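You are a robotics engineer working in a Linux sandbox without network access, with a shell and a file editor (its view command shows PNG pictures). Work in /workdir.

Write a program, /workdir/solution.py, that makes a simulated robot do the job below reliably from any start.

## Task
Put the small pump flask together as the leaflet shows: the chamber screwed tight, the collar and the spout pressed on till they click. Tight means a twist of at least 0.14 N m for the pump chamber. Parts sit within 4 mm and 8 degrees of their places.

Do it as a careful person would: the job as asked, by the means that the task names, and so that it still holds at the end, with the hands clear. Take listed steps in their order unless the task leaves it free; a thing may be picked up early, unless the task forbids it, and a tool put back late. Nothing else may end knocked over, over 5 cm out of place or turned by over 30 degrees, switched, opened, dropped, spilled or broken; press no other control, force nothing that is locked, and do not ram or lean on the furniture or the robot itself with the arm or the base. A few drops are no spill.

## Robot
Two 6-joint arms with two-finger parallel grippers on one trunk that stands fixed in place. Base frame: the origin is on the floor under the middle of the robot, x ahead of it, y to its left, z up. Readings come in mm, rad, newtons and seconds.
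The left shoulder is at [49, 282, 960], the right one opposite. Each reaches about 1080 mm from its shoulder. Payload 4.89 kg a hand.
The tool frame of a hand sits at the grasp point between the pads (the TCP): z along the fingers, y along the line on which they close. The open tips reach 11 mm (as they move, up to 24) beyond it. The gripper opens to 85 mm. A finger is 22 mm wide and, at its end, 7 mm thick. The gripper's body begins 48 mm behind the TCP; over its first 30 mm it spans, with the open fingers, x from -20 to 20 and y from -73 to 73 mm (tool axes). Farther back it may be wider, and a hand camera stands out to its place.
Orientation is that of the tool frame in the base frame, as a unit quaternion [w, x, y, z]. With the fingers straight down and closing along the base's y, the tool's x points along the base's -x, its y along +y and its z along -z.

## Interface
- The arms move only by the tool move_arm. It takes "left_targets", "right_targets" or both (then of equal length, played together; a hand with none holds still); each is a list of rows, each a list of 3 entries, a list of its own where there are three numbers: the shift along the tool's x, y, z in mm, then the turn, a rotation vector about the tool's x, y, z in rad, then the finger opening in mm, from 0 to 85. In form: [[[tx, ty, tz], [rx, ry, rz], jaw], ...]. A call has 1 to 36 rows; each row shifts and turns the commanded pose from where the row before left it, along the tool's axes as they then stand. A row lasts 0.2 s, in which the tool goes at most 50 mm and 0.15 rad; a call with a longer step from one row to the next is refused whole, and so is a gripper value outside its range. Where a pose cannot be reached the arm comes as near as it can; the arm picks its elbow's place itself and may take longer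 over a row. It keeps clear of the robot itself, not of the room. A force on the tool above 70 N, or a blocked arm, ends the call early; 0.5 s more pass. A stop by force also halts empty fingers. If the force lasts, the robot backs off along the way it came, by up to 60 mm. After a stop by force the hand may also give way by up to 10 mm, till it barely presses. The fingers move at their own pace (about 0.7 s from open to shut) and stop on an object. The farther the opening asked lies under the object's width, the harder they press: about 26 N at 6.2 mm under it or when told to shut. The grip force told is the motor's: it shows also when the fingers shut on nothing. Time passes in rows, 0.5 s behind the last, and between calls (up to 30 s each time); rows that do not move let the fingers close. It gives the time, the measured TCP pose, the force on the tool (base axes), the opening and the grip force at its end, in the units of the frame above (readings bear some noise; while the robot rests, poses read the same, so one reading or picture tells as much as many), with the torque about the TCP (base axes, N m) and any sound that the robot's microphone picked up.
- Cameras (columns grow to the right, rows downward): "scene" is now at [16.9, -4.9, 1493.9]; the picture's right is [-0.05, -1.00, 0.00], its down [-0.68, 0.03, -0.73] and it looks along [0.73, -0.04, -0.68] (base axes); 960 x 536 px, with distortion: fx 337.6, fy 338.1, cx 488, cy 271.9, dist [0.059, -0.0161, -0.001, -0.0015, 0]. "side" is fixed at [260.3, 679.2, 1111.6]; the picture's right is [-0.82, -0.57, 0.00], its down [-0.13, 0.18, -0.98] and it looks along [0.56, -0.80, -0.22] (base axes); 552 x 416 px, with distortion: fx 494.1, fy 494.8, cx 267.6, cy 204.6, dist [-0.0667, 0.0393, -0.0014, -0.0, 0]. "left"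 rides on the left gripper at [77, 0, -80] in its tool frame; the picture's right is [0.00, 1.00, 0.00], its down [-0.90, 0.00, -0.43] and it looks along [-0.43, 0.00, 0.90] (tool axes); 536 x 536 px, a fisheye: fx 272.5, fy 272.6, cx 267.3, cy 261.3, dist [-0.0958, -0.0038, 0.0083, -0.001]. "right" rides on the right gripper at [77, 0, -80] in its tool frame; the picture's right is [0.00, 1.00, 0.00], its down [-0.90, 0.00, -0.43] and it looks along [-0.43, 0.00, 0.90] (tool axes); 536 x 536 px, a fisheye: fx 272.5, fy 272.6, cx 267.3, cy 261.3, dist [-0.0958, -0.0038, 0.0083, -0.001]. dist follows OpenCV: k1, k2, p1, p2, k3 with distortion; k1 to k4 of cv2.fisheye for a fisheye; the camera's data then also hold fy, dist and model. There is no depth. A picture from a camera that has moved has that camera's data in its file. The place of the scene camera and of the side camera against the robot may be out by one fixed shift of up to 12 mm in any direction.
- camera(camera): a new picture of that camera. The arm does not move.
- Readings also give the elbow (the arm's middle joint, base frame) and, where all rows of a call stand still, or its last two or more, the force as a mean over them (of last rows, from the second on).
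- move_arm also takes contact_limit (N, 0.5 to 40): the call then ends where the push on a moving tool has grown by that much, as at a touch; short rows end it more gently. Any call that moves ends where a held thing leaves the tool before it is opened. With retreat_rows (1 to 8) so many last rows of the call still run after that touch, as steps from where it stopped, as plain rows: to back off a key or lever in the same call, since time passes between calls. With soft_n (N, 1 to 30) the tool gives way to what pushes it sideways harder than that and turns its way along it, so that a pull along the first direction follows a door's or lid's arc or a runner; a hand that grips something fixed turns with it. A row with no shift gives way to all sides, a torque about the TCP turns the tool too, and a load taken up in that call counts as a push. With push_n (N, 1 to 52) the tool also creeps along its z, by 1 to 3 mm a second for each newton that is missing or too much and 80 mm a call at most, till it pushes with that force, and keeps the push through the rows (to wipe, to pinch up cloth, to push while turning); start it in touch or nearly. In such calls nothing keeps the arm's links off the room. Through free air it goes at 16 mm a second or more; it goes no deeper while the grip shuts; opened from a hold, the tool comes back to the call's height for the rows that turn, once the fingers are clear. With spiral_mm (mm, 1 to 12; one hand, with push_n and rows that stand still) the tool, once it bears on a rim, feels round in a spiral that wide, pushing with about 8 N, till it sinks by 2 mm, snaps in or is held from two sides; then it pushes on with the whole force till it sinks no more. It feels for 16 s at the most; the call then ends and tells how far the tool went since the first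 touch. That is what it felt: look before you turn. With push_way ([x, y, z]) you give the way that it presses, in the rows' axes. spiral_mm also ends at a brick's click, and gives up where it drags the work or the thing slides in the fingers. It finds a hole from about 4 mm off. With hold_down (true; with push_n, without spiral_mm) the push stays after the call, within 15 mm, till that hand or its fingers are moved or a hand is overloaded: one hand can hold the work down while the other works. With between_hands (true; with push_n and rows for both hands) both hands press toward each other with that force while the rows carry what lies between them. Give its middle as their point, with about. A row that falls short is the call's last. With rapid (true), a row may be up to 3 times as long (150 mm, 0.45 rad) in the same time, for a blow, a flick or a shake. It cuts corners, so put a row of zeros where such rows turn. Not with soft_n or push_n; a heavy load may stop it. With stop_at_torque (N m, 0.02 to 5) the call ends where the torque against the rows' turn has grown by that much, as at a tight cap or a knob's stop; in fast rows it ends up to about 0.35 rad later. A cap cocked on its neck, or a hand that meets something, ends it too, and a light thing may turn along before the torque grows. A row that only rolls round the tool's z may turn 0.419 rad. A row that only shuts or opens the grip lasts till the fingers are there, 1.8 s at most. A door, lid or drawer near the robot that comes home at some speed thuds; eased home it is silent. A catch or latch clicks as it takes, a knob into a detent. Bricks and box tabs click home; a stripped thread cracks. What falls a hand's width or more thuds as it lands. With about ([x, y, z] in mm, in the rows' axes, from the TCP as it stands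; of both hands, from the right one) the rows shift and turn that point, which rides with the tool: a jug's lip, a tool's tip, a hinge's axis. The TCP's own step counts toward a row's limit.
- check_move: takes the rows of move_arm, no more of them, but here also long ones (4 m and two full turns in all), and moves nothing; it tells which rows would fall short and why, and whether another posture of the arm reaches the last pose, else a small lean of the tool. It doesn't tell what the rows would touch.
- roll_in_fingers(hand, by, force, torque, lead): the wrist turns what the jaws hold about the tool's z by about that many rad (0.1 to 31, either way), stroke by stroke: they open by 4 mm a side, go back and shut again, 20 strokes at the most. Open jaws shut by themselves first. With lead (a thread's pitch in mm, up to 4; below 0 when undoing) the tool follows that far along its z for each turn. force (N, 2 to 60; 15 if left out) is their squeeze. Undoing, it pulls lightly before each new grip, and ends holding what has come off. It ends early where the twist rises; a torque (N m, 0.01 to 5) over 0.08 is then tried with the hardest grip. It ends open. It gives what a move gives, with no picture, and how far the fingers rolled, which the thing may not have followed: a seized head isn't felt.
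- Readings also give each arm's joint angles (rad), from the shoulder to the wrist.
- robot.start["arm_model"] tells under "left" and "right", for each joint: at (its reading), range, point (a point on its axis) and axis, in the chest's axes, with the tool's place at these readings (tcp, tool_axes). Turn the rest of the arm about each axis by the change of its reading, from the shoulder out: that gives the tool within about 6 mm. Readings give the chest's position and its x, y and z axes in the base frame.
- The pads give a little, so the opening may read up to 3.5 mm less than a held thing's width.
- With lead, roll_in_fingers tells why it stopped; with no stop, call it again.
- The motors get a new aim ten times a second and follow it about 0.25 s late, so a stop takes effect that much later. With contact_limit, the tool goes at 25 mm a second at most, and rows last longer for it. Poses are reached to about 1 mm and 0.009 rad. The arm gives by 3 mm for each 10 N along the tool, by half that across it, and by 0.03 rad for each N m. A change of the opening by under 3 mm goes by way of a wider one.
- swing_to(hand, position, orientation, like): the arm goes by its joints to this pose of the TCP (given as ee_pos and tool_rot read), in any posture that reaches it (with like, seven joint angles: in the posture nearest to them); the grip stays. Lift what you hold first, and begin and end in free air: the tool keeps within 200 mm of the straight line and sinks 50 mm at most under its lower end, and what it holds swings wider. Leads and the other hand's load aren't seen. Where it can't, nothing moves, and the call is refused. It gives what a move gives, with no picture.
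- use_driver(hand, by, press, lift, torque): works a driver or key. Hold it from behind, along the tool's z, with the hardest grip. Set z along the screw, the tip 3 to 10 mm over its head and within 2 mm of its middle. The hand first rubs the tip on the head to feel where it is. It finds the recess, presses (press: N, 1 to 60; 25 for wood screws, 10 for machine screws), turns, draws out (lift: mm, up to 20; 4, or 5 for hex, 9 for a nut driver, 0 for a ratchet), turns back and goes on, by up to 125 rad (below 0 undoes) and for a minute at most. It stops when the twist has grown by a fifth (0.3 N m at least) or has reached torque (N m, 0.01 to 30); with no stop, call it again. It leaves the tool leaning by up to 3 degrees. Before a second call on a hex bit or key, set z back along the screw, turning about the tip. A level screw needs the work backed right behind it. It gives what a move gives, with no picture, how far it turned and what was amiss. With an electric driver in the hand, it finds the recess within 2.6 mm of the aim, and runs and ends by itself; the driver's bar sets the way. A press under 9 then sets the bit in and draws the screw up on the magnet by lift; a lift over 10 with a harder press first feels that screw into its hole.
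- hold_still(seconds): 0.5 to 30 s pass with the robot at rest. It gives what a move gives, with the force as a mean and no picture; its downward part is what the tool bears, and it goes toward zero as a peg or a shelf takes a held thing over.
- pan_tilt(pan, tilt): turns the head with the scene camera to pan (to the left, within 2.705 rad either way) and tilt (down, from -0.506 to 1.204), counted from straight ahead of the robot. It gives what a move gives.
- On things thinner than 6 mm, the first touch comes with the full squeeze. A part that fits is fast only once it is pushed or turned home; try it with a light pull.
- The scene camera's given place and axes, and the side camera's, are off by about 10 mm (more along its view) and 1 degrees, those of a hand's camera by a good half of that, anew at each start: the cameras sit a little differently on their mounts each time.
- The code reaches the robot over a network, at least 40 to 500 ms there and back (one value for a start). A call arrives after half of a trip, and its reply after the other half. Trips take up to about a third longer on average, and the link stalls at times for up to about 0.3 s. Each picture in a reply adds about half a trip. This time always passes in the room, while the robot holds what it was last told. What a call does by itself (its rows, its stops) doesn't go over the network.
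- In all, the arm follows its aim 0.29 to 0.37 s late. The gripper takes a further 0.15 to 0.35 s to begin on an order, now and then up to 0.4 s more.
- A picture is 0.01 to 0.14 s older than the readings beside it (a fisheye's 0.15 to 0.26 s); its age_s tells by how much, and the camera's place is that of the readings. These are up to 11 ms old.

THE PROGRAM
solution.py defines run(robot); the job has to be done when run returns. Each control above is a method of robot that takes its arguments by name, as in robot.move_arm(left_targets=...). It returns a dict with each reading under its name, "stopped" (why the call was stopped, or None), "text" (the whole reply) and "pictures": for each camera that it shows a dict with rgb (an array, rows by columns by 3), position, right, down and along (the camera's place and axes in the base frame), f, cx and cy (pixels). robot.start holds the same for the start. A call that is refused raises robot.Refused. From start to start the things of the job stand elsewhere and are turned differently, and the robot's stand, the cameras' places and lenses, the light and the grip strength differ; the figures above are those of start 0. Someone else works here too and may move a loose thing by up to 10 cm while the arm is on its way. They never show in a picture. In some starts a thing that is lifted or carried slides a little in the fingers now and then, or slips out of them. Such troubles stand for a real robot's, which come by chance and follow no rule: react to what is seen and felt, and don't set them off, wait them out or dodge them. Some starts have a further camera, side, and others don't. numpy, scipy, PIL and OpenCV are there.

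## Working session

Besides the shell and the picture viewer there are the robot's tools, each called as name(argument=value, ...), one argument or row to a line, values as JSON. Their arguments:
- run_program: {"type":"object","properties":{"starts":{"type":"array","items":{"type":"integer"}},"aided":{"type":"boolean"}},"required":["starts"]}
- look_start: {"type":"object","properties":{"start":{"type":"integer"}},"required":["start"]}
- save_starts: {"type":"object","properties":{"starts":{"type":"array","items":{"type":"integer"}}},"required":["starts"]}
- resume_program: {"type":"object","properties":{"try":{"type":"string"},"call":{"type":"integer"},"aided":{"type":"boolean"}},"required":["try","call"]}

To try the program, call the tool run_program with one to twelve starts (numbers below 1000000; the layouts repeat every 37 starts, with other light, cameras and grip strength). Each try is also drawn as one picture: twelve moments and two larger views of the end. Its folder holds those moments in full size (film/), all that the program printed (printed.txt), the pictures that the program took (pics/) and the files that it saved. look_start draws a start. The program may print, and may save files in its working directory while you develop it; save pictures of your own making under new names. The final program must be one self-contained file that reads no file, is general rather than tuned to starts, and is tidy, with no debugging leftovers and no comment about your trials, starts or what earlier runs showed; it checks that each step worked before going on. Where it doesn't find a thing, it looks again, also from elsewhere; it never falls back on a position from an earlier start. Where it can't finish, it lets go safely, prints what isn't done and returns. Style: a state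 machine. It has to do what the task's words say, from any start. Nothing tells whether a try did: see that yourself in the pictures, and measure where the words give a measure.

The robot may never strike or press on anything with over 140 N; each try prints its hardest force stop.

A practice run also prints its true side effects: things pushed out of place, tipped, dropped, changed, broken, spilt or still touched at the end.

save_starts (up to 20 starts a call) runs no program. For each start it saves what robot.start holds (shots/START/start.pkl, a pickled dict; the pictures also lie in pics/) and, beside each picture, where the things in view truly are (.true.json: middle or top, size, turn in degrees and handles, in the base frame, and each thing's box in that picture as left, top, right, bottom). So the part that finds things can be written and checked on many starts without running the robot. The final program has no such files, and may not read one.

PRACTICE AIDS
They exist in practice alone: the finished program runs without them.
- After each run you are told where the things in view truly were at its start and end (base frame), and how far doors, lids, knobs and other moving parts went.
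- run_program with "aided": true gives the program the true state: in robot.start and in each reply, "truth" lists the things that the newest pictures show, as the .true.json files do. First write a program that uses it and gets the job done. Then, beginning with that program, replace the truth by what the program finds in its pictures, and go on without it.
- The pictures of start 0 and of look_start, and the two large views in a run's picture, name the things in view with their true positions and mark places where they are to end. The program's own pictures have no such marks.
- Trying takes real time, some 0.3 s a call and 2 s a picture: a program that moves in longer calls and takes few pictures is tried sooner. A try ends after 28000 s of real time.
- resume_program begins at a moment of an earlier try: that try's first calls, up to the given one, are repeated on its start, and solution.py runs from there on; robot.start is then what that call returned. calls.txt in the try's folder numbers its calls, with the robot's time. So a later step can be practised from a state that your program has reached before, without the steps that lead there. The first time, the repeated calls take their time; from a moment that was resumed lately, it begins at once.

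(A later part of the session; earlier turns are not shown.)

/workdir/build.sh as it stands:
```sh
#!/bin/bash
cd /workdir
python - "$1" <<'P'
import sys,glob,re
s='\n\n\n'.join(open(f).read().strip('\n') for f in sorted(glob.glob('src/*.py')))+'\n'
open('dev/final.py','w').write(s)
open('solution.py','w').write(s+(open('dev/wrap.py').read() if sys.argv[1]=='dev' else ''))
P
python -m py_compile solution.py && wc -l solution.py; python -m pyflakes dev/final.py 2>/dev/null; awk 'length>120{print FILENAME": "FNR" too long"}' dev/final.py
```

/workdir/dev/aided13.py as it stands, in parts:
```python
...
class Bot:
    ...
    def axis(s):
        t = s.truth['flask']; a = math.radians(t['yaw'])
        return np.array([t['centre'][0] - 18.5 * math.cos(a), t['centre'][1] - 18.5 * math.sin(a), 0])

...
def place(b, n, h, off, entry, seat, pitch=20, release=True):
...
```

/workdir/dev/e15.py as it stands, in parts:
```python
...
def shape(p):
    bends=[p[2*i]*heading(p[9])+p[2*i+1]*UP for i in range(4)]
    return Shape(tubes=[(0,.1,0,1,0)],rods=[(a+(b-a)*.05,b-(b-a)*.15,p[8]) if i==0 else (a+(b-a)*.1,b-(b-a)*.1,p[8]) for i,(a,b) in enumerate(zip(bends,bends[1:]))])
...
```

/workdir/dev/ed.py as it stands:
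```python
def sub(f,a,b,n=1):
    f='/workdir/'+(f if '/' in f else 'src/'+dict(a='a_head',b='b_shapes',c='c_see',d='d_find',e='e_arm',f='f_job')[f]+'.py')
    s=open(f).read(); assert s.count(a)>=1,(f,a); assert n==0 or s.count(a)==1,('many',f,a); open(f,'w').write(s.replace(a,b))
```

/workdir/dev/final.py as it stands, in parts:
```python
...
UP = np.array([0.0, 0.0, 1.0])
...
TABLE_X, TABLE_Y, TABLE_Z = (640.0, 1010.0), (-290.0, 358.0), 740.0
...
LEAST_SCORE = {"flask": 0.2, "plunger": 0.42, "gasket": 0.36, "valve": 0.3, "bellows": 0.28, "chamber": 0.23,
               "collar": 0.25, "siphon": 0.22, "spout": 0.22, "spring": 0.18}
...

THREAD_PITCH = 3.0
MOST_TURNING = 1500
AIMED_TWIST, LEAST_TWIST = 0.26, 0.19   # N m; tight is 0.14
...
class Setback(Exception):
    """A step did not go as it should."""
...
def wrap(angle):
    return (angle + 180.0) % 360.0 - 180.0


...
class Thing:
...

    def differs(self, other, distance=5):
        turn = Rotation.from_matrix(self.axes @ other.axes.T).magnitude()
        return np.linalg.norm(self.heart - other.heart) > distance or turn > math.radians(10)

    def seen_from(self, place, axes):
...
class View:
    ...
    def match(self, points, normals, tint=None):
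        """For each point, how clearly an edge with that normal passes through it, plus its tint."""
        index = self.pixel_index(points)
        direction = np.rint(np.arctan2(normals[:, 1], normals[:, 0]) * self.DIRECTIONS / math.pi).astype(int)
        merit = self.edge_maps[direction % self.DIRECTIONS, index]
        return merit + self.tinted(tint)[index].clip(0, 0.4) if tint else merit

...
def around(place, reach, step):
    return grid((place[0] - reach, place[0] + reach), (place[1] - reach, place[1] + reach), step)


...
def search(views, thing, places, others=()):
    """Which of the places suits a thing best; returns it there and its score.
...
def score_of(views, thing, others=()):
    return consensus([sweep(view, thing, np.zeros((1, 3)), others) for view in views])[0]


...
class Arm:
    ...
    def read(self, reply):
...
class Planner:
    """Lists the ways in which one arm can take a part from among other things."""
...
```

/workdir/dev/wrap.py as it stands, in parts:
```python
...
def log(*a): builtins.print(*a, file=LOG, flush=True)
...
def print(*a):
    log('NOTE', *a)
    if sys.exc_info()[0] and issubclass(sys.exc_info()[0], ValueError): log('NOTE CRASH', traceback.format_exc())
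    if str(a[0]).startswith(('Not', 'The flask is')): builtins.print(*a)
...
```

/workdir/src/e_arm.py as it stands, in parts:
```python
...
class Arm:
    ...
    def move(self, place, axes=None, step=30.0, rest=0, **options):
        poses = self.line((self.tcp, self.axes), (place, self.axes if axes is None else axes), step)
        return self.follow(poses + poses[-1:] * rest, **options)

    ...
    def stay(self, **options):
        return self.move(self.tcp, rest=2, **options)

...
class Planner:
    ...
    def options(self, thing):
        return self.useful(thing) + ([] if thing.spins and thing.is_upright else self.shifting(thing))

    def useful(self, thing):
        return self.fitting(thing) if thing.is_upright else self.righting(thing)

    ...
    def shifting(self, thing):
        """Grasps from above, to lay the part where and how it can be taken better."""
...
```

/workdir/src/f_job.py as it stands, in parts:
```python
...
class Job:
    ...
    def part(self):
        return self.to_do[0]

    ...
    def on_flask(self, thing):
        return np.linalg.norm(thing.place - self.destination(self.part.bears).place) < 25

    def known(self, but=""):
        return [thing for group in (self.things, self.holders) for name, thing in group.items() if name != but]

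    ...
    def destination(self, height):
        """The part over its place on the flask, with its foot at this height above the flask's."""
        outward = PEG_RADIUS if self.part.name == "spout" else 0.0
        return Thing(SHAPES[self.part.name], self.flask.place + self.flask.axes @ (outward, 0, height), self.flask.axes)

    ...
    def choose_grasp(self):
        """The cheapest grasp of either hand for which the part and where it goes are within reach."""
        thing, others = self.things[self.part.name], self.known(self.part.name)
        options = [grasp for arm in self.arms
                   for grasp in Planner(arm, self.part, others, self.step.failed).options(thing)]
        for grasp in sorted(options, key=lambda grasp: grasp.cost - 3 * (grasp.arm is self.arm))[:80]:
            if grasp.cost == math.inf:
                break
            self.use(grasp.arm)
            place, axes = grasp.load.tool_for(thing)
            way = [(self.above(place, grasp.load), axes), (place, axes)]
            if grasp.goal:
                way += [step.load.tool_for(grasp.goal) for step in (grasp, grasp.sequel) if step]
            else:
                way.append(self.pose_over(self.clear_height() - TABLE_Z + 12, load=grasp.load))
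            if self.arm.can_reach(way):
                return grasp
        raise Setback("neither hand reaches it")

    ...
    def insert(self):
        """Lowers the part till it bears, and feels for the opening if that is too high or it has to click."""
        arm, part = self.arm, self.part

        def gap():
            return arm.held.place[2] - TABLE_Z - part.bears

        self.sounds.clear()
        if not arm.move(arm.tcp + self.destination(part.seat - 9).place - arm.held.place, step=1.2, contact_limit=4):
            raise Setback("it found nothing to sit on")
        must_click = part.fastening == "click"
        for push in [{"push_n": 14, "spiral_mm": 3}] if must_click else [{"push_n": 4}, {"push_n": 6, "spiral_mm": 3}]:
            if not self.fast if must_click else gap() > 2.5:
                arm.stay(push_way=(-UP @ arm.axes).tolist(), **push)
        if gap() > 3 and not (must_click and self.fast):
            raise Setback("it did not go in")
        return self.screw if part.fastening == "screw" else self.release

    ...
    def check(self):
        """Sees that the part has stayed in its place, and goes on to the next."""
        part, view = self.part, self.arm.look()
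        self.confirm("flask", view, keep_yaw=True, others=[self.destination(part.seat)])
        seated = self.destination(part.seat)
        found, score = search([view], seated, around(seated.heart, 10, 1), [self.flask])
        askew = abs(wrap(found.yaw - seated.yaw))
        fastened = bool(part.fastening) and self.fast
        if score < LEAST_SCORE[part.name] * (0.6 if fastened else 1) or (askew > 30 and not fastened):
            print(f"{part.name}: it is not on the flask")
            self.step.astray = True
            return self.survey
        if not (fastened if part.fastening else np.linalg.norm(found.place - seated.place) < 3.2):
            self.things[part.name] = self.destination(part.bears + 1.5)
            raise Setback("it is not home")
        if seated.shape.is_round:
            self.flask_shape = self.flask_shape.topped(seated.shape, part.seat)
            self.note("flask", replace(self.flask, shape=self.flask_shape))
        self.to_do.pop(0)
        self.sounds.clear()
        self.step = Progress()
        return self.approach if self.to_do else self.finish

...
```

```bash
cd /workdir; sed -n 1,32p runs/021_start7/log.txt | cut -c1-200; echo ...; sed -n 630,735p runs/021_start7/log.txt | grep -v "seek \(flask\|plunger\|gasket\|valve\|chamber\|collar\|siphon\|spout\|spring\)" | cut -c1-200
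```

```text
== survey gasket @0
  #1 [3] l 9r  [599.8, 330.7, 1058.5] y-0 p10 F [0.3 0.4 0.2] Tz 0.03 w 85.1  
  #2 [5] r 8r  [738.6, -234.7, 1050.5] y0 p0 F [ 0.6  0.3 -0.3] Tz 0.01 w 84.9  
  #3 pic 001_gasket_survey
  #4 [9] r 11r  [810.4, -169.4, 960.0] y-60 p5 F [ 0.2  0.3 -0. ] Tz 0.03 w 84.9  
  #5 pic 002_gasket_survey
  #6 [13] r 14r  [801.2, -146.3, 960.2] y20 p20 F [0.3 0.3 0.1] Tz -0.02 w 84.9  
  #7 pic 003_gasket_survey
NOTE [13] MOVED flask [899.0, -6.0, 817.0] -101.0 -> [894.0, -68.0, 817.0] -100.0 0
  #8 [17] r 13r  [809.5, -105.7, 958.6] y-270 p5 F [ 0.3  0.  -0. ] Tz 0.01 w 84.9  
  #9 pic 004_gasket_survey
  #10 [21] r 14r  [600.5, -329.1, 1061.1] y0 p10 F [-0.1 -0.5  0.4] Tz 0.02 w 84.9  
  #11 [23] l 8r  [737.2, 233.1, 1051.6] y0 p0 F [ 0.2 -0.4  0.5] Tz 0.02 w 85.1  
  #12 pic 005_gasket_survey
  #13 [27] l 11r  [813.2, 171.8, 959.3] y60 p5 F [ 0.2 -0.3 -0.1] Tz 0.0 w 85.1  
  #14 pic 006_gasket_survey
  #15 [31] l 14r  [800.7, 146.3, 961.5] y-20 p20 F [ 0.2 -0.2  0.1] Tz 0.0 w 85.1  
  #16 pic 007_gasket_survey
  #17 [35] l 13r  [810.1, 104.1, 958.7] y-90 p5 F [-0.1 -0.   0.1] Tz -0.01 w 85.1  
  #18 pic 008_gasket_survey
     seek flask 0.15 [903.   11.7 740. ] y170 
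     seek plunger 0.73 [ 768.8 -209.4  740. ] y0 
     seek gasket 0.69 [718.2   8.4 740. ] y0 
     seek valve 0.48 [712.4 250.5 747. ] y0 
     seek collar 0.45 [ 937.1 -197.3  740. ] y0 
     seek bellows 0.43 [ 846.7 -149.   740. ] y-0 
     seek chamber 0.42 [899.4 129.9 740. ] y-0 
     seek flask 0.15 [902.7  12.1 740. ] y170 
   -> plunger err [-0.2 -0.4  0. ] gasket err [0.2 0.4 0. ] valve err [0.4 0.5 0. ] collar err [-0.9 -0.3  0. ] bellows err [-0.3 -0.   0. ] chamber err [ 0.4 -0.1  0. ] cpu 31
   mounts [ 0.9 -3.6 -3.2  0.3  0.1  0.2] [-0.7  1.5  7.1 -0.2  0.3 -0.3]
NOTE gasket: the flask is nowhere to be seen
== recover gasket @18
...
  #425 [910] r 2r  [599.5, -329.4, 1109.0] y-0 p10 F [ 0.  -0.4 -0.4] Tz 0.0 w 85.4  
RESULT spring GAVEUP setbacks 7 ([748.0, -124.0, 752.0], 90)
== approach bellows @425
   plan right [ 841.1 -150.7  787.9] y19 p20 cost 37
  #427 [915] r 14r  [840.7, -149.2, 958.6] y19 p20 F [ 0.7 -0.  -0.3] Tz -0.01 w 63.2  
  #428 pic 101_bellows_approach
     seek bellows 0.52 [ 847.  -148.8  740. ] y-0 
   -> flask err [0.1 0.2 0. ] y-0 bellows err [0.  0.2 0. ] cpu 1
== descend bellows @428
  #429 [922] r 26r contact [840.8, -152.5, 846.2] y19 p20 F [ 0.1 -0.2  0.2] Tz 0.04 w 63.2  
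  #430 pic 102_bellows_descend
     seek bellows 0.47 [ 846.7 -148.7  740. ] y-0 
   -> flask err [0.1 0.2 0. ] y-0 bellows err [-0.3  0.3  0. ] cpu 0
== grasp bellows @430
  #431 [924] r 8r contact [840.7, -149.3, 816.6] y19 p20 F [ 0.3 -0.4 -0. ] Tz 0.02 w 63.2  
  #432 [928] r 12r contact [841.2, -150.2, 789.0] y19 p20 F [ 0.4  0.2 -0. ] Tz -0.03 w 63.2  
  #433 [930] r 3r  [841.2, -150.2, 789.0] y19 p20 F [-0.   0.   0.1] Tz -0.02 w 48.6  
  #434 pic 103_bellows_grasp
  #435 [933] r 7r  [841.9, -150.5, 804.3] y19 p20 F [-0.3 -0.1 -0.2] Tz 0.01 w 48.6  
  #436 [935] r 5r  [841.1, -150.6, 848.2] y19 p20 F [-1.3 -0.3 -0.5] Tz 0.02 w 48.6  
   -> flask err [0.1 0.2 0. ] y-0 bellows err [0.1 0.8 0.2] cpu 0
  #437 [937] r 7r  [841.5, -149.8, 985.3] y19 p20 F [-0.9  0.1  0.3] Tz -0.01 w 48.6  
  #438 [939] r 6r  [841.3, -150.9, 983.4] y19 p13 F [-0.2 -1.2  0.2] Tz 0.0 w 48.6  {'right hand out of reach, approached as far as the arm can': 'row 5 (row 5: joint 3 at its end (1 is at the shoulde
  #439 [941] r 3r  [841.4, -150.8, 983.9] y19 p13 F [ 0.   0.  -0.3] Tz 0.03 w 62.7  {'heard': 'thud'}
  #440 [943] r 3r  [841.4, -150.8, 983.9] y19 p13 F [-0.2 -0.2 -0. ] Tz -0.01 w 0.0  
NOTE bellows: let fall
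== recover bellows @440
  #441 [945] r 3r  [841.4, -150.8, 983.9] y19 p13 F [-0.2 -0.   0. ] Tz 0.02 w 10.3  
  #442 [947] r 16r contact [839.1, -151.6, 994.2] y19 p13 F [ 0.5  0.6 -0.1] Tz 0.03 w 10.3  {'right hand out of reach, approached as far as the arm can': 'row 5 (row 5: joint 3 at its end (1 is at th
== inspect bellows @442
  #443 [950] r 8r  [899.7, -50.8, 1004.5] y24 p25 F [0.6 0.8 0.4] Tz -0.04 w 85.0  
== check bellows @443
  #444 pic 104_bellows_check
     seek bellows 0.13 [894.3 -56.6 906. ] y170 
NOTE bellows: it is not on the flask
   -> flask err [0.2 0.5 0. ] y-0 TRUE [-65.2 -81.2   0. ] 0 flask yaw -100.0 cpu 0
== survey bellows @444
  #445 [953] r 11r  [739.1, -233.1, 1049.5] y0 p0 F [-0.4 -0.1 -0.3] Tz 0.01 w 85.0  
  #446 pic 105_bellows_survey
  #447 [957] r 11r  [809.2, -172.0, 961.2] y-60 p5 F [0.2 0.1 0.3] Tz -0.02 w 85.0  
  #448 pic 106_bellows_survey
  #449 [961] r 14r  [800.1, -145.2, 959.2] y20 p20 F [ 0.   0.1 -0.1] Tz 0.0 w 85.0  
  #450 pic 107_bellows_survey
  #451 [965] r 13r  [809.8, -105.1, 960.7] y-270 p5 F [-0.3 -0.2 -0.1] Tz 0.03 w 85.0  
  #452 pic 108_bellows_survey
  #453 [969] r 14r  [598.6, -331.5, 1059.3] y-0 p10 F [-0.5 -0.4  0.2] Tz -0.05 w 85.0  
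  #454 [971] l 8r  [737.8, 236.5, 1049.5] y0 p0 F [ 0.1  0.2 -0.1] Tz 0.01 w 85.4  
  #455 pic 109_bellows_survey
  #456 [975] l 11r  [810.4, 166.1, 960.6] y60 p5 F [ 0.1  0.2 -0.1] Tz 0.0 w 85.4  
  #457 pic 110_bellows_survey
  #458 [979] l 14r  [800.7, 144.7, 960.2] y-20 p20 F [-0.2 -0.6 -0.1] Tz 0.0 w 85.4  
  #459 pic 111_bellows_survey
  #460 [982] l 13r  [809.1, 105.0, 960.2] y-90 p5 F [-0.1  0.1  0.3] Tz -0.03 w 85.4  
  #461 pic 112_bellows_survey
     seek bellows 0.45 [ 831.6 -131.2  740. ] y-0 
     seek bellows 0.28 [947.7 -72.3 764.5] y51 axis [0.6 0.8 0. ]
   -> plunger err [-0.3 -0.7  0. ] chamber err [-0.1 -0.2  0. ] collar err [-0.4 -0.3  0. ] spout err [0.1 0.2 0. ] y0 spring err [232.   47.3  12.8] tilt 90 flask err [0.1 0.2 0. ] y0 valve err [0.7 
   mounts [ 0.9 -3.6 -3.2  0.3  0.1  0.2] [-0.7  1.5  7.1 -0.2  0.3 -0.3]
== approach bellows @461
  #462 [1017] l 14r  [600.2, 330.3, 1060.6] y-0 p10 F [-0.5  0.6  0.1] Tz -0.01 w 85.4  
   plan right [ 826.2 -133.3  787.9] y21 p20 cost 37
  #464 [1020] r 13r  [829.4, -131.0, 961.5] y20 p20 F [0.5 0.4 0. ] Tz -0.01 w 62.7  
  #465 pic 113_bellows_approach
     seek bellows 0.53 [ 832.1 -130.9  740. ] y-0 
     seek bellows 0.35 [ 819.8 -116.6  764.5] y-84 axis [ 0.1 -1.   0. ]
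   -> flask err [0.1 0.2 0. ] y0 bellows err [0.1 0.1 0. ] cpu 2
== descend bellows @465
  #466 [1028] r 26r contact [825.6, -132.2, 843.5] y20 p20 F [ 0.3  0.4 -0.3] Tz 0.0 w 62.7  
  #467 pic 114_bellows_descend
     seek bellows 0.52 [ 831.5 -131.   740. ] y-0 
     seek bellows 0.29 [ 839.4 -128.4  764.5] y19 axis [0.9 0.3 0. ]
   -> flask err [0.1 0.2 0. ] y0 bellows err [-0.5  0.   0. ] cpu 1
== grasp bellows @467
  #468 [1032] r 8r contact [825.6, -134.2, 817.2] y20 p20 F [-0.   0.  -0.2] Tz -0.01 w 62.7  
  #469 [1035] r 12r contact [825.9, -131.7, 788.3] y20 p20 F [-0.3  0.   0.1] Tz 0.01 w 62.7  
  #470 [1037] r 3r  [825.9, -131.7, 788.6] y20 p20 F [0.1 0.1 0.3] Tz 0.0 w 48.7  
  #471 pic 115_bellows_grasp
  #472 [1040] r 7r  [825.4, -131.8, 802.3] y20 p20 F [-0.2 -0.1 -0. ] Tz 0.0 w 48.7  
  #473 [1042] r 5r  [825.5, -130.9, 847.4] y20 p20 F [0.2 0.4 0.5] Tz 0.04 w 48.7  
   -> flask err [0.1 0.2 0. ] y0 bellows err [-0.1  1.7 44.8] cpu 0
== carry bellows @473
  #475 [1044] r 7r  [826.4, -132.6, 985.1] y20 p20 F [-0.2  0.6  0.2] Tz 0.01 w 48.7  
  #476 [1046] r 6r  [891.9, -52.8, 982.8] y24 p20 F [ 0.6  0.3 -0.1] Tz 0.03 w 48.7  
  #477 pic 116_bellows_carry
   -> flask err [0.4 0.1 0. ] y-0 bellows err [ 66.2  80.2 180.3] cpu 1
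  #478 [1050] r 6r  [840.6, -151.3, 983.8] y21 p20 F [-0.6 -0.6 -0.2] Tz 0.0 w 48.7  
  #479 [1058] r 36r contact [839.0, -149.5, 807.5] y21 p20 F [-0.3 -0.6 -0.5] Tz 0.03 w 48.7  
  #480 [1062] r 17r contact [842.6, -152.5, 788.6] y21 p20 F [-0.2  0.1 -0.4] Tz 0.01 w 48.7 the force on the tool changed by as much 
  #481 [1064] r 3r  [841.8, -152.2, 788.4] y21 p20 F [0.1 0.  0. ] Tz -0.01 w 61.0  
  #482 [1066] r 7r  [840.7, -151.7, 837.6] y21 p20 F [ 0.5  0.2 -0.2] Tz 0.02 w 61.0  
RESULT bellows BAD tilt 0 err [ 66.2  80.2 180.3] setbacks 1 ([832.0, -131.0, 760.0], 0)
== approach valve @482
  #483 [1069] r 7r  [840.7, -152.0, 959.2] y21 p20 F [-0.2 -0.1  0. ] Tz 0.03 w 61.0  
  #484 [1072] r 13r  [598.6, -330.5, 1062.1] y0 p10 F [-0.8 -0.3 -0.2] Tz -0.01 w 61.0  
   plan left [706.  252.2 781.9] y-15 p20 cost 29
  #486 [1075] l 8r  [706.7, 251.1, 960.2] y-14 p20 F [ 0.4 -0.5 -0.3] Tz 0.02 w 28.2  
  #487 pic 117_valve_approach
   -> flask err [0.4 0.1 0. ] y-0 valve err [0.4 1.  0. ] cpu 1
== descend valve @487
```

```bash
cd /workdir; python - <<'P'
import glob,re,collections
# for every click insertion: where was the click heard
res=collections.Counter()
for f in sorted(glob.glob('runs/01[2-9]_*/log.txt'))+sorted(glob.glob('runs/02[01]_*/log.txt')):
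    L=open(f).read().split('\n'); 
    for i,l in enumerate(L):
        if re.match(r'== insert (collar|spout)',l):
            j=i+1; seg=[]
            while j<len(L) and not L[j].startswith('=='): seg.append(L[j]); j+=1
            key=(l.split()[2],tuple((('spiral' if 'spiral' in s else 'push' if 'push' in s else 'contact'),re.findall("heard': '([^']*)",s)[0] if 'heard' in s else '') for s in seg if s.startswith('  #')))
            res[key]+=1
for k,v in sorted(res.items()): print(v,k)
c=collections.Counter()
for f in sorted(glob.glob('runs/01[2-9]_*/log.txt')):
    st=''
    for l in open(f):
        if l.startswith('=='): st=' '.join(l.split()[1:3])
        if 'heard' in l: c[st,re.findall("heard': '([^']*)",l)[0]]+=1
for k,v in sorted(c.items()): print(v,k)
P
for r in runs/019_*; do echo $r; grep NOTE $r/log.txt | cut -c1-150; done
```

```text
9 ('collar', (('contact', ''), ('spiral', '')))
2 ('collar', (('contact', ''), ('spiral', 'snap')))
13 ('collar', (('contact', 'snap'),))
3 ('spout', (('contact', ''), ('spiral', 'snap')))
6 ('spout', (('contact', 'snap'),))
14 ('', 'snap')
1 ('', 'thud')
1 ('carry collar', 'thud')
1 ('carry gasket', 'thud')
2 ('carry spout', 'thud')
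1 ('give_up gasket', 'thud')
14 ('insert collar', 'snap')
9 ('insert spout', 'snap')
1 ('release spout', 'pop')
runs/019_start10
NOTE The flask is together.
runs/019_start12
NOTE The flask is together.
runs/019_start13
NOTE siphon: the siphon is not where it was
NOTE siphon: it is nowhere on the table
NOTE CRASH Traceback (most recent call last):
runs/019_start14
NOTE valve: the flask has moved
NOTE spring: the fingers did not get hold of it
NOTE The flask is together.
runs/019_start16
NOTE gasket: it is not home
NOTE [147] MOVED flask [836.0, -6.0, 817.0] -82.0 -> [833.0, -2.0, 831.0] -81.0 4
NOTE [149] MOVED flask [833.0, -2.0, 831.0] -81.0 -> [832.0, -3.0, 875.0] -81.0 4
NOTE [151] MOVED flask [832.0, -3.0, 875.0] -81.0 -> [836.0, -2.0, 867.0] -65.0 4
NOTE gasket: the flask is not where it was
NOTE [153] MOVED flask [836.0, -2.0, 867.0] -65.0 -> [835.0, -1.0, 911.0] -65.0 4
NOTE [159] MOVED flask [835.0, -1.0, 911.0] -65.0 -> [736.0, 226.0, 955.0] -34.0 8
NOTE [159] MOVED gasket [832.0, 14.0, 991.0] -37.0 -> [732.0, 236.0, 1030.0] -6.0 8
NOTE [162] MOVED flask [736.0, 226.0, 955.0] -34.0 -> [823.0, 169.0, 867.0] 26.0 3
NOTE [162] MOVED gasket [732.0, 236.0, 1030.0] -6.0 -> [810.0, 164.0, 942.0] 54.0 3
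NOTE [165] MOVED flask [823.0, 169.0, 867.0] 26.0 -> [820.0, 130.0, 868.0] -54.0 6
NOTE [165] MOVED gasket [810.0, 164.0, 942.0] 54.0 -> [802.0, 145.0, 940.0] -25.0 6
NOTE [165] MOVED chamber [826.0, 160.0, 766.0] -114.0 -> [835.0, 125.0, 767.0] -178.0 6
NOTE [169] MOVED flask [820.0, 130.0, 868.0] -54.0 -> [804.0, 91.0, 868.0] -124.0 5
NOTE [169] MOVED gasket [802.0, 145.0, 940.0] -25.0 -> [810.0, 110.0, 941.0] -96.0 5
NOTE [169] MOVED chamber [835.0, 125.0, 767.0] -178.0 -> [809.0, 81.0, 767.0] 111.0 5
NOTE gasket: the flask is nowhere to be seen
NOTE [173] MOVED flask [804.0, 91.0, 868.0] -124.0 -> [803.0, 103.0, 908.0] -124.0 8
NOTE [198] MOVED flask [803.0, 103.0, 908.0] -124.0 -> [899.0, 181.0, 809.0] -35.0 90
NOTE [198] MOVED gasket [811.0, 108.0, 983.0] -96.0 -> [754.0, 63.0, 997.0] -29.0 8
NOTE [198] MOVED siphon [864.0, 256.0, 827.0] -79.0 -> [855.0, 364.0, 827.0] -99.0 3
NOTE [198] MOVED chamber [808.0, 81.0, 764.0] 110.0 -> [729.0, 32.0, 764.0] 63.0 0
NOTE [201] MOVED gasket [754.0, 63.0, 997.0] -29.0 -> [848.0, 236.0, 966.0] -78.0 2
NOTE [204] MOVED gasket [848.0, 236.0, 966.0] -78.0 -> [725.0, 164.0, 938.0] 21.0 9
NOTE [209] MOVED gasket [725.0, 164.0, 938.0] 21.0 -> [777.0, 261.0, 940.0] -48.0 2
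NOTE gasket: the flask is nowhere to be seen
NOTE [247] MOVED gasket [776.0, 262.0, 985.0] -49.0 -> [735.0, 236.0, 1028.0] -9.0 9
NOTE [250] MOVED gasket [735.0, 236.0, 1028.0] -9.0 -> [806.0, 165.0, 940.0] 52.0 3
NOTE [253] MOVED gasket [806.0, 165.0, 940.0] 52.0 -> [804.0, 145.0, 937.0] -29.0 12
NOTE [257] MOVED gasket [804.0, 145.0, 937.0] -29.0 -> [809.0, 110.0, 939.0] -98.0 4
NOTE gasket: the flask is nowhere to be seen
NOTE [282] MOVED gasket [809.0, 109.0, 982.0] -98.0 -> [753.0, 63.0, 997.0] -29.0 8
NOTE [286] MOVED gasket [753.0, 63.0, 998.0] -29.0 -> [850.0, 232.0, 964.0] -78.0 2
NOTE [289] MOVED gasket [850.0, 231.0, 964.0] -79.0 -> [723.0, 167.0, 941.0] 21.0 9
NOTE [294] MOVED gasket [723.0, 167.0, 941.0] 21.0 -> [779.0, 262.0, 938.0] -48.0 2
NOTE gasket: the flask is nowhere to be seen
NOTE [332] MOVED gasket [778.0, 263.0, 983.0] -48.0 -> [735.0, 236.0, 1027.0] -9.0 8
NOTE [334] MOVED gasket [735.0, 236.0, 1027.0] -9.0 -> [806.0, 167.0, 939.0] 51.0 4
NOTE [338] MOVED gasket [806.0, 167.0, 939.0] 51.0 -> [801.0, 143.0, 940.0] -29.0 12
NOTE [342] MOVED gasket [801.0, 143.0, 940.0] -29.0 -> [810.0, 110.0, 939.0] -99.0 4
NOTE gasket: the flask is nowhere to be seen
NOTE [371] MOVED gasket [812.0, 109.0, 984.0] -99.0 -> [754.0, 64.0, 994.0] -29.0 8
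NOTE [374] MOVED gasket [754.0, 64.0, 994.0] -29.0 -> [848.0, 232.0, 967.0] -79.0 2
NOTE [378] MOVED gasket [848.0, 232.0, 967.0] -79.0 -> [724.0, 166.0, 938.0] 21.0 9
NOTE [382] MOVED gasket [724.0, 166.0, 938.0] 21.0 -> [778.0, 262.0, 940.0] -49.0 2
NOTE gasket: the flask is nowhere to be seen
NOTE [420] MOVED gasket [777.0, 262.0, 984.0] -49.0 -> [735.0, 237.0, 1026.0] -10.0 8
NOTE [423] MOVED gasket [735.0, 237.0, 1026.0] -10.0 -> [807.0, 166.0, 939.0] 51.0 4
NOTE [426] MOVED gasket [807.0, 166.0, 939.0] 51.0 -> [801.0, 144.0, 939.0] -29.0 12
NOTE [431] MOVED gasket [801.0, 144.0, 939.0] -29.0 -> [810.0, 110.0, 938.0] -99.0 4
NOTE gasket: the flask is nowhere to be seen
NOTE [452] MOVED gasket [812.0, 111.0, 983.0] -99.0 -> [754.0, 63.0, 996.0] -29.0 9
NOTE [455] MOVED gasket [754.0, 63.0, 996.0] -30.0 -> [848.0, 233.0, 964.0] -79.0 2
NOTE [458] MOVED gasket [848.0, 233.0, 964.0] -79.0 -> [724.0, 165.0, 940.0] 21.0 9
NOTE [463] MOVED gasket [724.0, 165.0, 940.0] 21.0 -> [779.0, 262.0, 939.0] -49.0 2
NOTE gasket: the flask is nowhere to be seen
NOTE Not fitted: gasket, siphon, chamber, valve, spring, bellows, plunger, collar, spout
runs/019_start18
NOTE [332] MOVED flask [885.0, -3.0, 817.0] -87.0 -> [876.0, 5.0, 817.0] -107.0 0
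NOTE valve: the flask has moved
NOTE The flask is together.
runs/019_start2
NOTE spout: the hand met something on its way
NOTE spout: the hand met something on its way
NOTE spout: the hand met something on its way
NOTE spout: the hand met something on its way
NOTE spout: the hand met something on its way
NOTE spout: the hand met something on its way
NOTE [748] MOVED plunger [814.0, 9.0, 954.0] -61.0 -> [823.0, 10.0, 956.0] -61.0 2
NOTE [748] MOVED collar [815.0, 9.0, 943.0] -95.0 -> [823.0, 10.0, 945.0] -95.0 2
NOTE spout: the hand met something on its way
NOTE [750] MOVED plunger [823.0, 10.0, 956.0] -61.0 -> [815.0, 9.0, 954.0] -57.0 0
NOTE [750] MOVED collar [823.0, 10.0, 945.0] -95.0 -> [815.0, 9.0, 943.0] -95.0 0
NOTE [766] MOVED gasket [815.0, 9.0, 891.0] -72.0 -> [823.0, 9.0, 894.0] -72.0 3
NOTE [766] MOVED valve [815.0, 8.0, 916.0] -99.0 -> [825.0, 9.0, 919.0] -99.0 3
NOTE [766] MOVED spring [815.0, 9.0, 924.0] -56.0 -> [824.0, 10.0, 926.0] -56.0 3
NOTE [766] MOVED bellows [815.0, 9.0, 926.0] -88.0 -> [824.0, 10.0, 929.0] -88.0 3
NOTE [766] MOVED plunger [815.0, 9.0, 954.0] -57.0 -> [826.0, 10.0, 957.0] -57.0 3
NOTE [766] MOVED chamber [815.0, 9.0, 907.0] 45.0 -> [824.0, 10.0, 910.0] 46.0 3
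NOTE [766] MOVED collar [815.0, 9.0, 943.0] -95.0 -> [825.0, 10.0, 945.0] -95.0 3
NOTE spout: the hand met something on its way
NOTE [768] MOVED gasket [823.0, 9.0, 894.0] -72.0 -> [815.0, 8.0, 891.0] -72.0 0
NOTE [768] MOVED valve [825.0, 9.0, 919.0] -99.0 -> [815.0, 8.0, 917.0] -99.0 0
NOTE [768] MOVED spring [824.0, 10.0, 926.0] -56.0 -> [815.0, 8.0, 924.0] -55.0 0
NOTE [768] MOVED bellows [824.0, 10.0, 929.0] -88.0 -> [816.0, 9.0, 927.0] -88.0 0
NOTE [768] MOVED plunger [826.0, 10.0, 957.0] -57.0 -> [817.0, 9.0, 955.0] -56.0 0
NOTE [768] MOVED chamber [824.0, 10.0, 910.0] 46.0 -> [816.0, 9.0, 908.0] 46.0 0
NOTE [768] MOVED collar [825.0, 10.0, 945.0] -95.0 -> [816.0, 9.0, 943.0] -95.0 0
NOTE [784] MOVED gasket [814.0, 8.0, 891.0] -72.0 -> [824.0, 10.0, 894.0] -72.0 4
NOTE [784] MOVED valve [814.0, 8.0, 916.0] -99.0 -> [825.0, 10.0, 920.0] -99.0 4
NOTE [784] MOVED spring [814.0, 8.0, 924.0] -55.0 -> [826.0, 10.0, 927.0] -55.0 4
NOTE [784] MOVED bellows [815.0, 9.0, 926.0] -88.0 -> [827.0, 11.0, 929.0] -88.0 4
NOTE [784] MOVED plunger [814.0, 9.0, 954.0] -56.0 -> [828.0, 11.0, 957.0] -56.0 4
NOTE [784] MOVED chamber [815.0, 9.0, 907.0] 46.0 -> [826.0, 10.0, 910.0] 45.0 4
NOTE [784] MOVED collar [815.0, 9.0, 943.0] -95.0 -> [828.0, 11.0, 946.0] -95.0 4
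NOTE spout: the flask has moved
NOTE [786] MOVED spring [826.0, 10.0, 927.0] -55.0 -> [818.0, 9.0, 925.0] -57.0 1
NOTE [786] MOVED bellows [827.0, 11.0, 929.0] -88.0 -> [819.0, 9.0, 927.0] -90.0 1
NOTE [786] MOVED plunger [828.0, 11.0, 957.0] -56.0 -> [819.0, 10.0, 955.0] -57.0 1
NOTE [786] MOVED chamber [826.0, 10.0, 910.0] 45.0 -> [818.0, 10.0, 908.0] 45.0 1
NOTE [786] MOVED collar [828.0, 11.0, 946.0] -95.0 -> [819.0, 10.0, 944.0] -95.0 1
NOTE spout: the flask has moved
NOTE Not fitted: spout
runs/019_start7
NOTE gasket: it slipped out of the fingers
NOTE gasket: it is not on the flask
NOTE gasket: the fingers did not get hold of it
NOTE gasket: the fingers did not get hold of it
NOTE gasket: the hand met something on its way
NOTE gasket: the hand met something on its way
NOTE gasket: the fingers did not get hold of it
NOTE gasket: the fingers did not get hold of it
NOTE gasket: the hand met something on its way
NOTE gasket: the hand met something on its way
NOTE gasket: the hand met something on its way
NOTE Not fitted: gasket, siphon, chamber, valve, spring, bellows, plunger, collar, spout
```

```bash
cd /workdir; cp -r src src_v21; PYTHONPATH=dev python - <<'P'
from ed import sub
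sub('f', '''        self.sounds.clear()
        if not arm.move(arm.tcp + self.destination(part.seat - 9)''', '''        if not arm.move(arm.tcp + self.destination(part.seat - 9)''')
sub('f', '''        for push in [{"push_n": 14, "spiral_mm": 3}] if must_click else [{"push_n": 4}, {"push_n": 6, "spiral_mm": 3}]:
            if not self.fast if must_click else gap() > 2.5:
                arm.stay(push_way=(-UP @ arm.axes).tolist(), **push)
''', '''        for push in FIRM_PUSHES if must_click else LIGHT_PUSHES:
            if not self.fast if must_click else gap() > 2.5:
                arm.stay(push_way=(-UP @ arm.axes).tolist(), **push)
''')
sub('a', '''THREAD_PITCH = 3.0
''', '''LIGHT_PUSHES = ({"push_n": 4}, {"push_n": 6, "spiral_mm": 3})
FIRM_PUSHES = ({"push_n": 14, "spiral_mm": 3}, {"push_n": 14})
THREAD_PITCH = 3.0
''')
sub('f', '''        thing, others = self.things[self.part.name], self.known(self.part.name)
        options''', '''        thing = self.things[self.part.name]
        others = [] if self.on_flask(thing) else self.known(self.part.name)
        options''')
sub('f', '''        return self.useful(thing) + ([] if thing.spins and thing.is_upright else self.shifting(thing))
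''' if False else '''        found, score = search([view], seated, around(seated.heart, 10, 1), [self.flask])
        askew = abs(wrap(found.yaw - seated.yaw))
        fastened = bool(part.fastening) and self.fast
        if score < LEAST_SCORE[part.name] * (0.6 if fastened else 1) or (askew > 30 and not fastened):
            print(f"{part.name}: it is not on the flask")
            self.step.astray = True
            return self.survey
        if not (fastened if part.fastening else np.linalg.norm(found.place - seated.place) < 3.2):
            self.things[part.name] = self.destination(part.bears + 1.5)
            raise Setback("it is not home")
''', '''        found, score = search([view], seated, around(seated.heart, 10, 1), [self.flask])
        least = LEAST_SCORE[part.name]
        if not (self.fast and score > 0.6 * least if part.fastening else
                score > least and not found.differs(seated, 3.2)):
            raised = max(map(self.destination, np.arange(part.seat, part.bears + 10)),
                         key=lambda pose: score_of([view], pose, [self.flask]))
            found, score = search([view], raised, around(raised.heart, 10, 1), [self.flask])
            if score > least and not found.differs(raised, 12, 30):
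                self.things[part.name] = found
                raise Setback("it is not home")
            print(f"{part.name}: it is not on the flask")
            self.step.astray = True
            return self.survey
''')
sub('b', '''    def differs(self, other, distance=5):
        turn = Rotation.from_matrix(self.axes @ other.axes.T).magnitude()
        return np.linalg.norm(self.heart - other.heart) > distance or turn > math.radians(10)
''', '''    def differs(self, other, distance=5, angle=10):
        """Whether the two are farther apart than this; a round thing may turn about its axis."""
        alike = (self.axes * other.axes).sum(0)[2 if self.shape.is_round else 0:]
        return np.linalg.norm(self.heart - other.heart) > distance or alike.min() < math.cos(math.radians(angle))
''')
P
grep -n "options\|def shifting" src/e_arm.py src/f_job.py
```

```text
src/e_arm.py:65:    def follow(self, poses, **options):
src/e_arm.py:66:        """Goes through the poses; tells whether one of the stops asked for in the options came first."""
src/e_arm.py:70:            reply = self.robot.move_arm(**{f"{self.side}_targets": rows[first:first + 36]}, **options)
src/e_arm.py:72:            if reply["stopped"] and not options:
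src/e_arm.py:78:    def move(self, place, axes=None, step=30.0, rest=0, **options):
src/e_arm.py:80:        return self.follow(poses + poses[-1:] * rest, **options)
src/e_arm.py:89:    def stay(self, **options):
src/e_arm.py:90:        return self.move(self.tcp, rest=2, **options)
src/e_arm.py:132:    def options(self, thing):
src/e_arm.py:181:    def shifting(self, thing):
src/f_job.py:158:        options = [grasp for arm in self.arms
src/f_job.py:159:                   for grasp in Planner(arm, self.part, others, self.step.failed).options(thing)]
src/f_job.py:160:        for grasp in sorted(options, key=lambda grasp: grasp.cost - 3 * (grasp.arm is self.arm))[:80]:
```

```bash
cd /workdir; PYTHONPATH=dev python - <<'P'
from ed import sub
sub('f', '''        thing = self.things[self.part.name]
        others = [] if self.on_flask(thing) else self.known(self.part.name)
        options = [grasp for arm in self.arms
                   for grasp in Planner(arm, self.part, others, self.step.failed).options(thing)]
''', '''        thing = self.things[self.part.name]
        others = [] if self.on_flask(thing) else self.known(self.part.name)
        options = [grasp for arm in self.arms
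                   for grasp in Planner(arm, self.part, others, self.step.failed).options(thing)]
''')
sub('e', '''        return self.useful(thing) + ([] if thing.spins and thing.is_upright else self.shifting(thing))
''', '''        ready = thing.is_upright and (thing.spins or thing.place[2] > TABLE_Z + 100)
        return self.useful(thing) + ([] if ready else self.shifting(thing))
''')
P
./build.sh dev
```

```text
1492 solution.py
```

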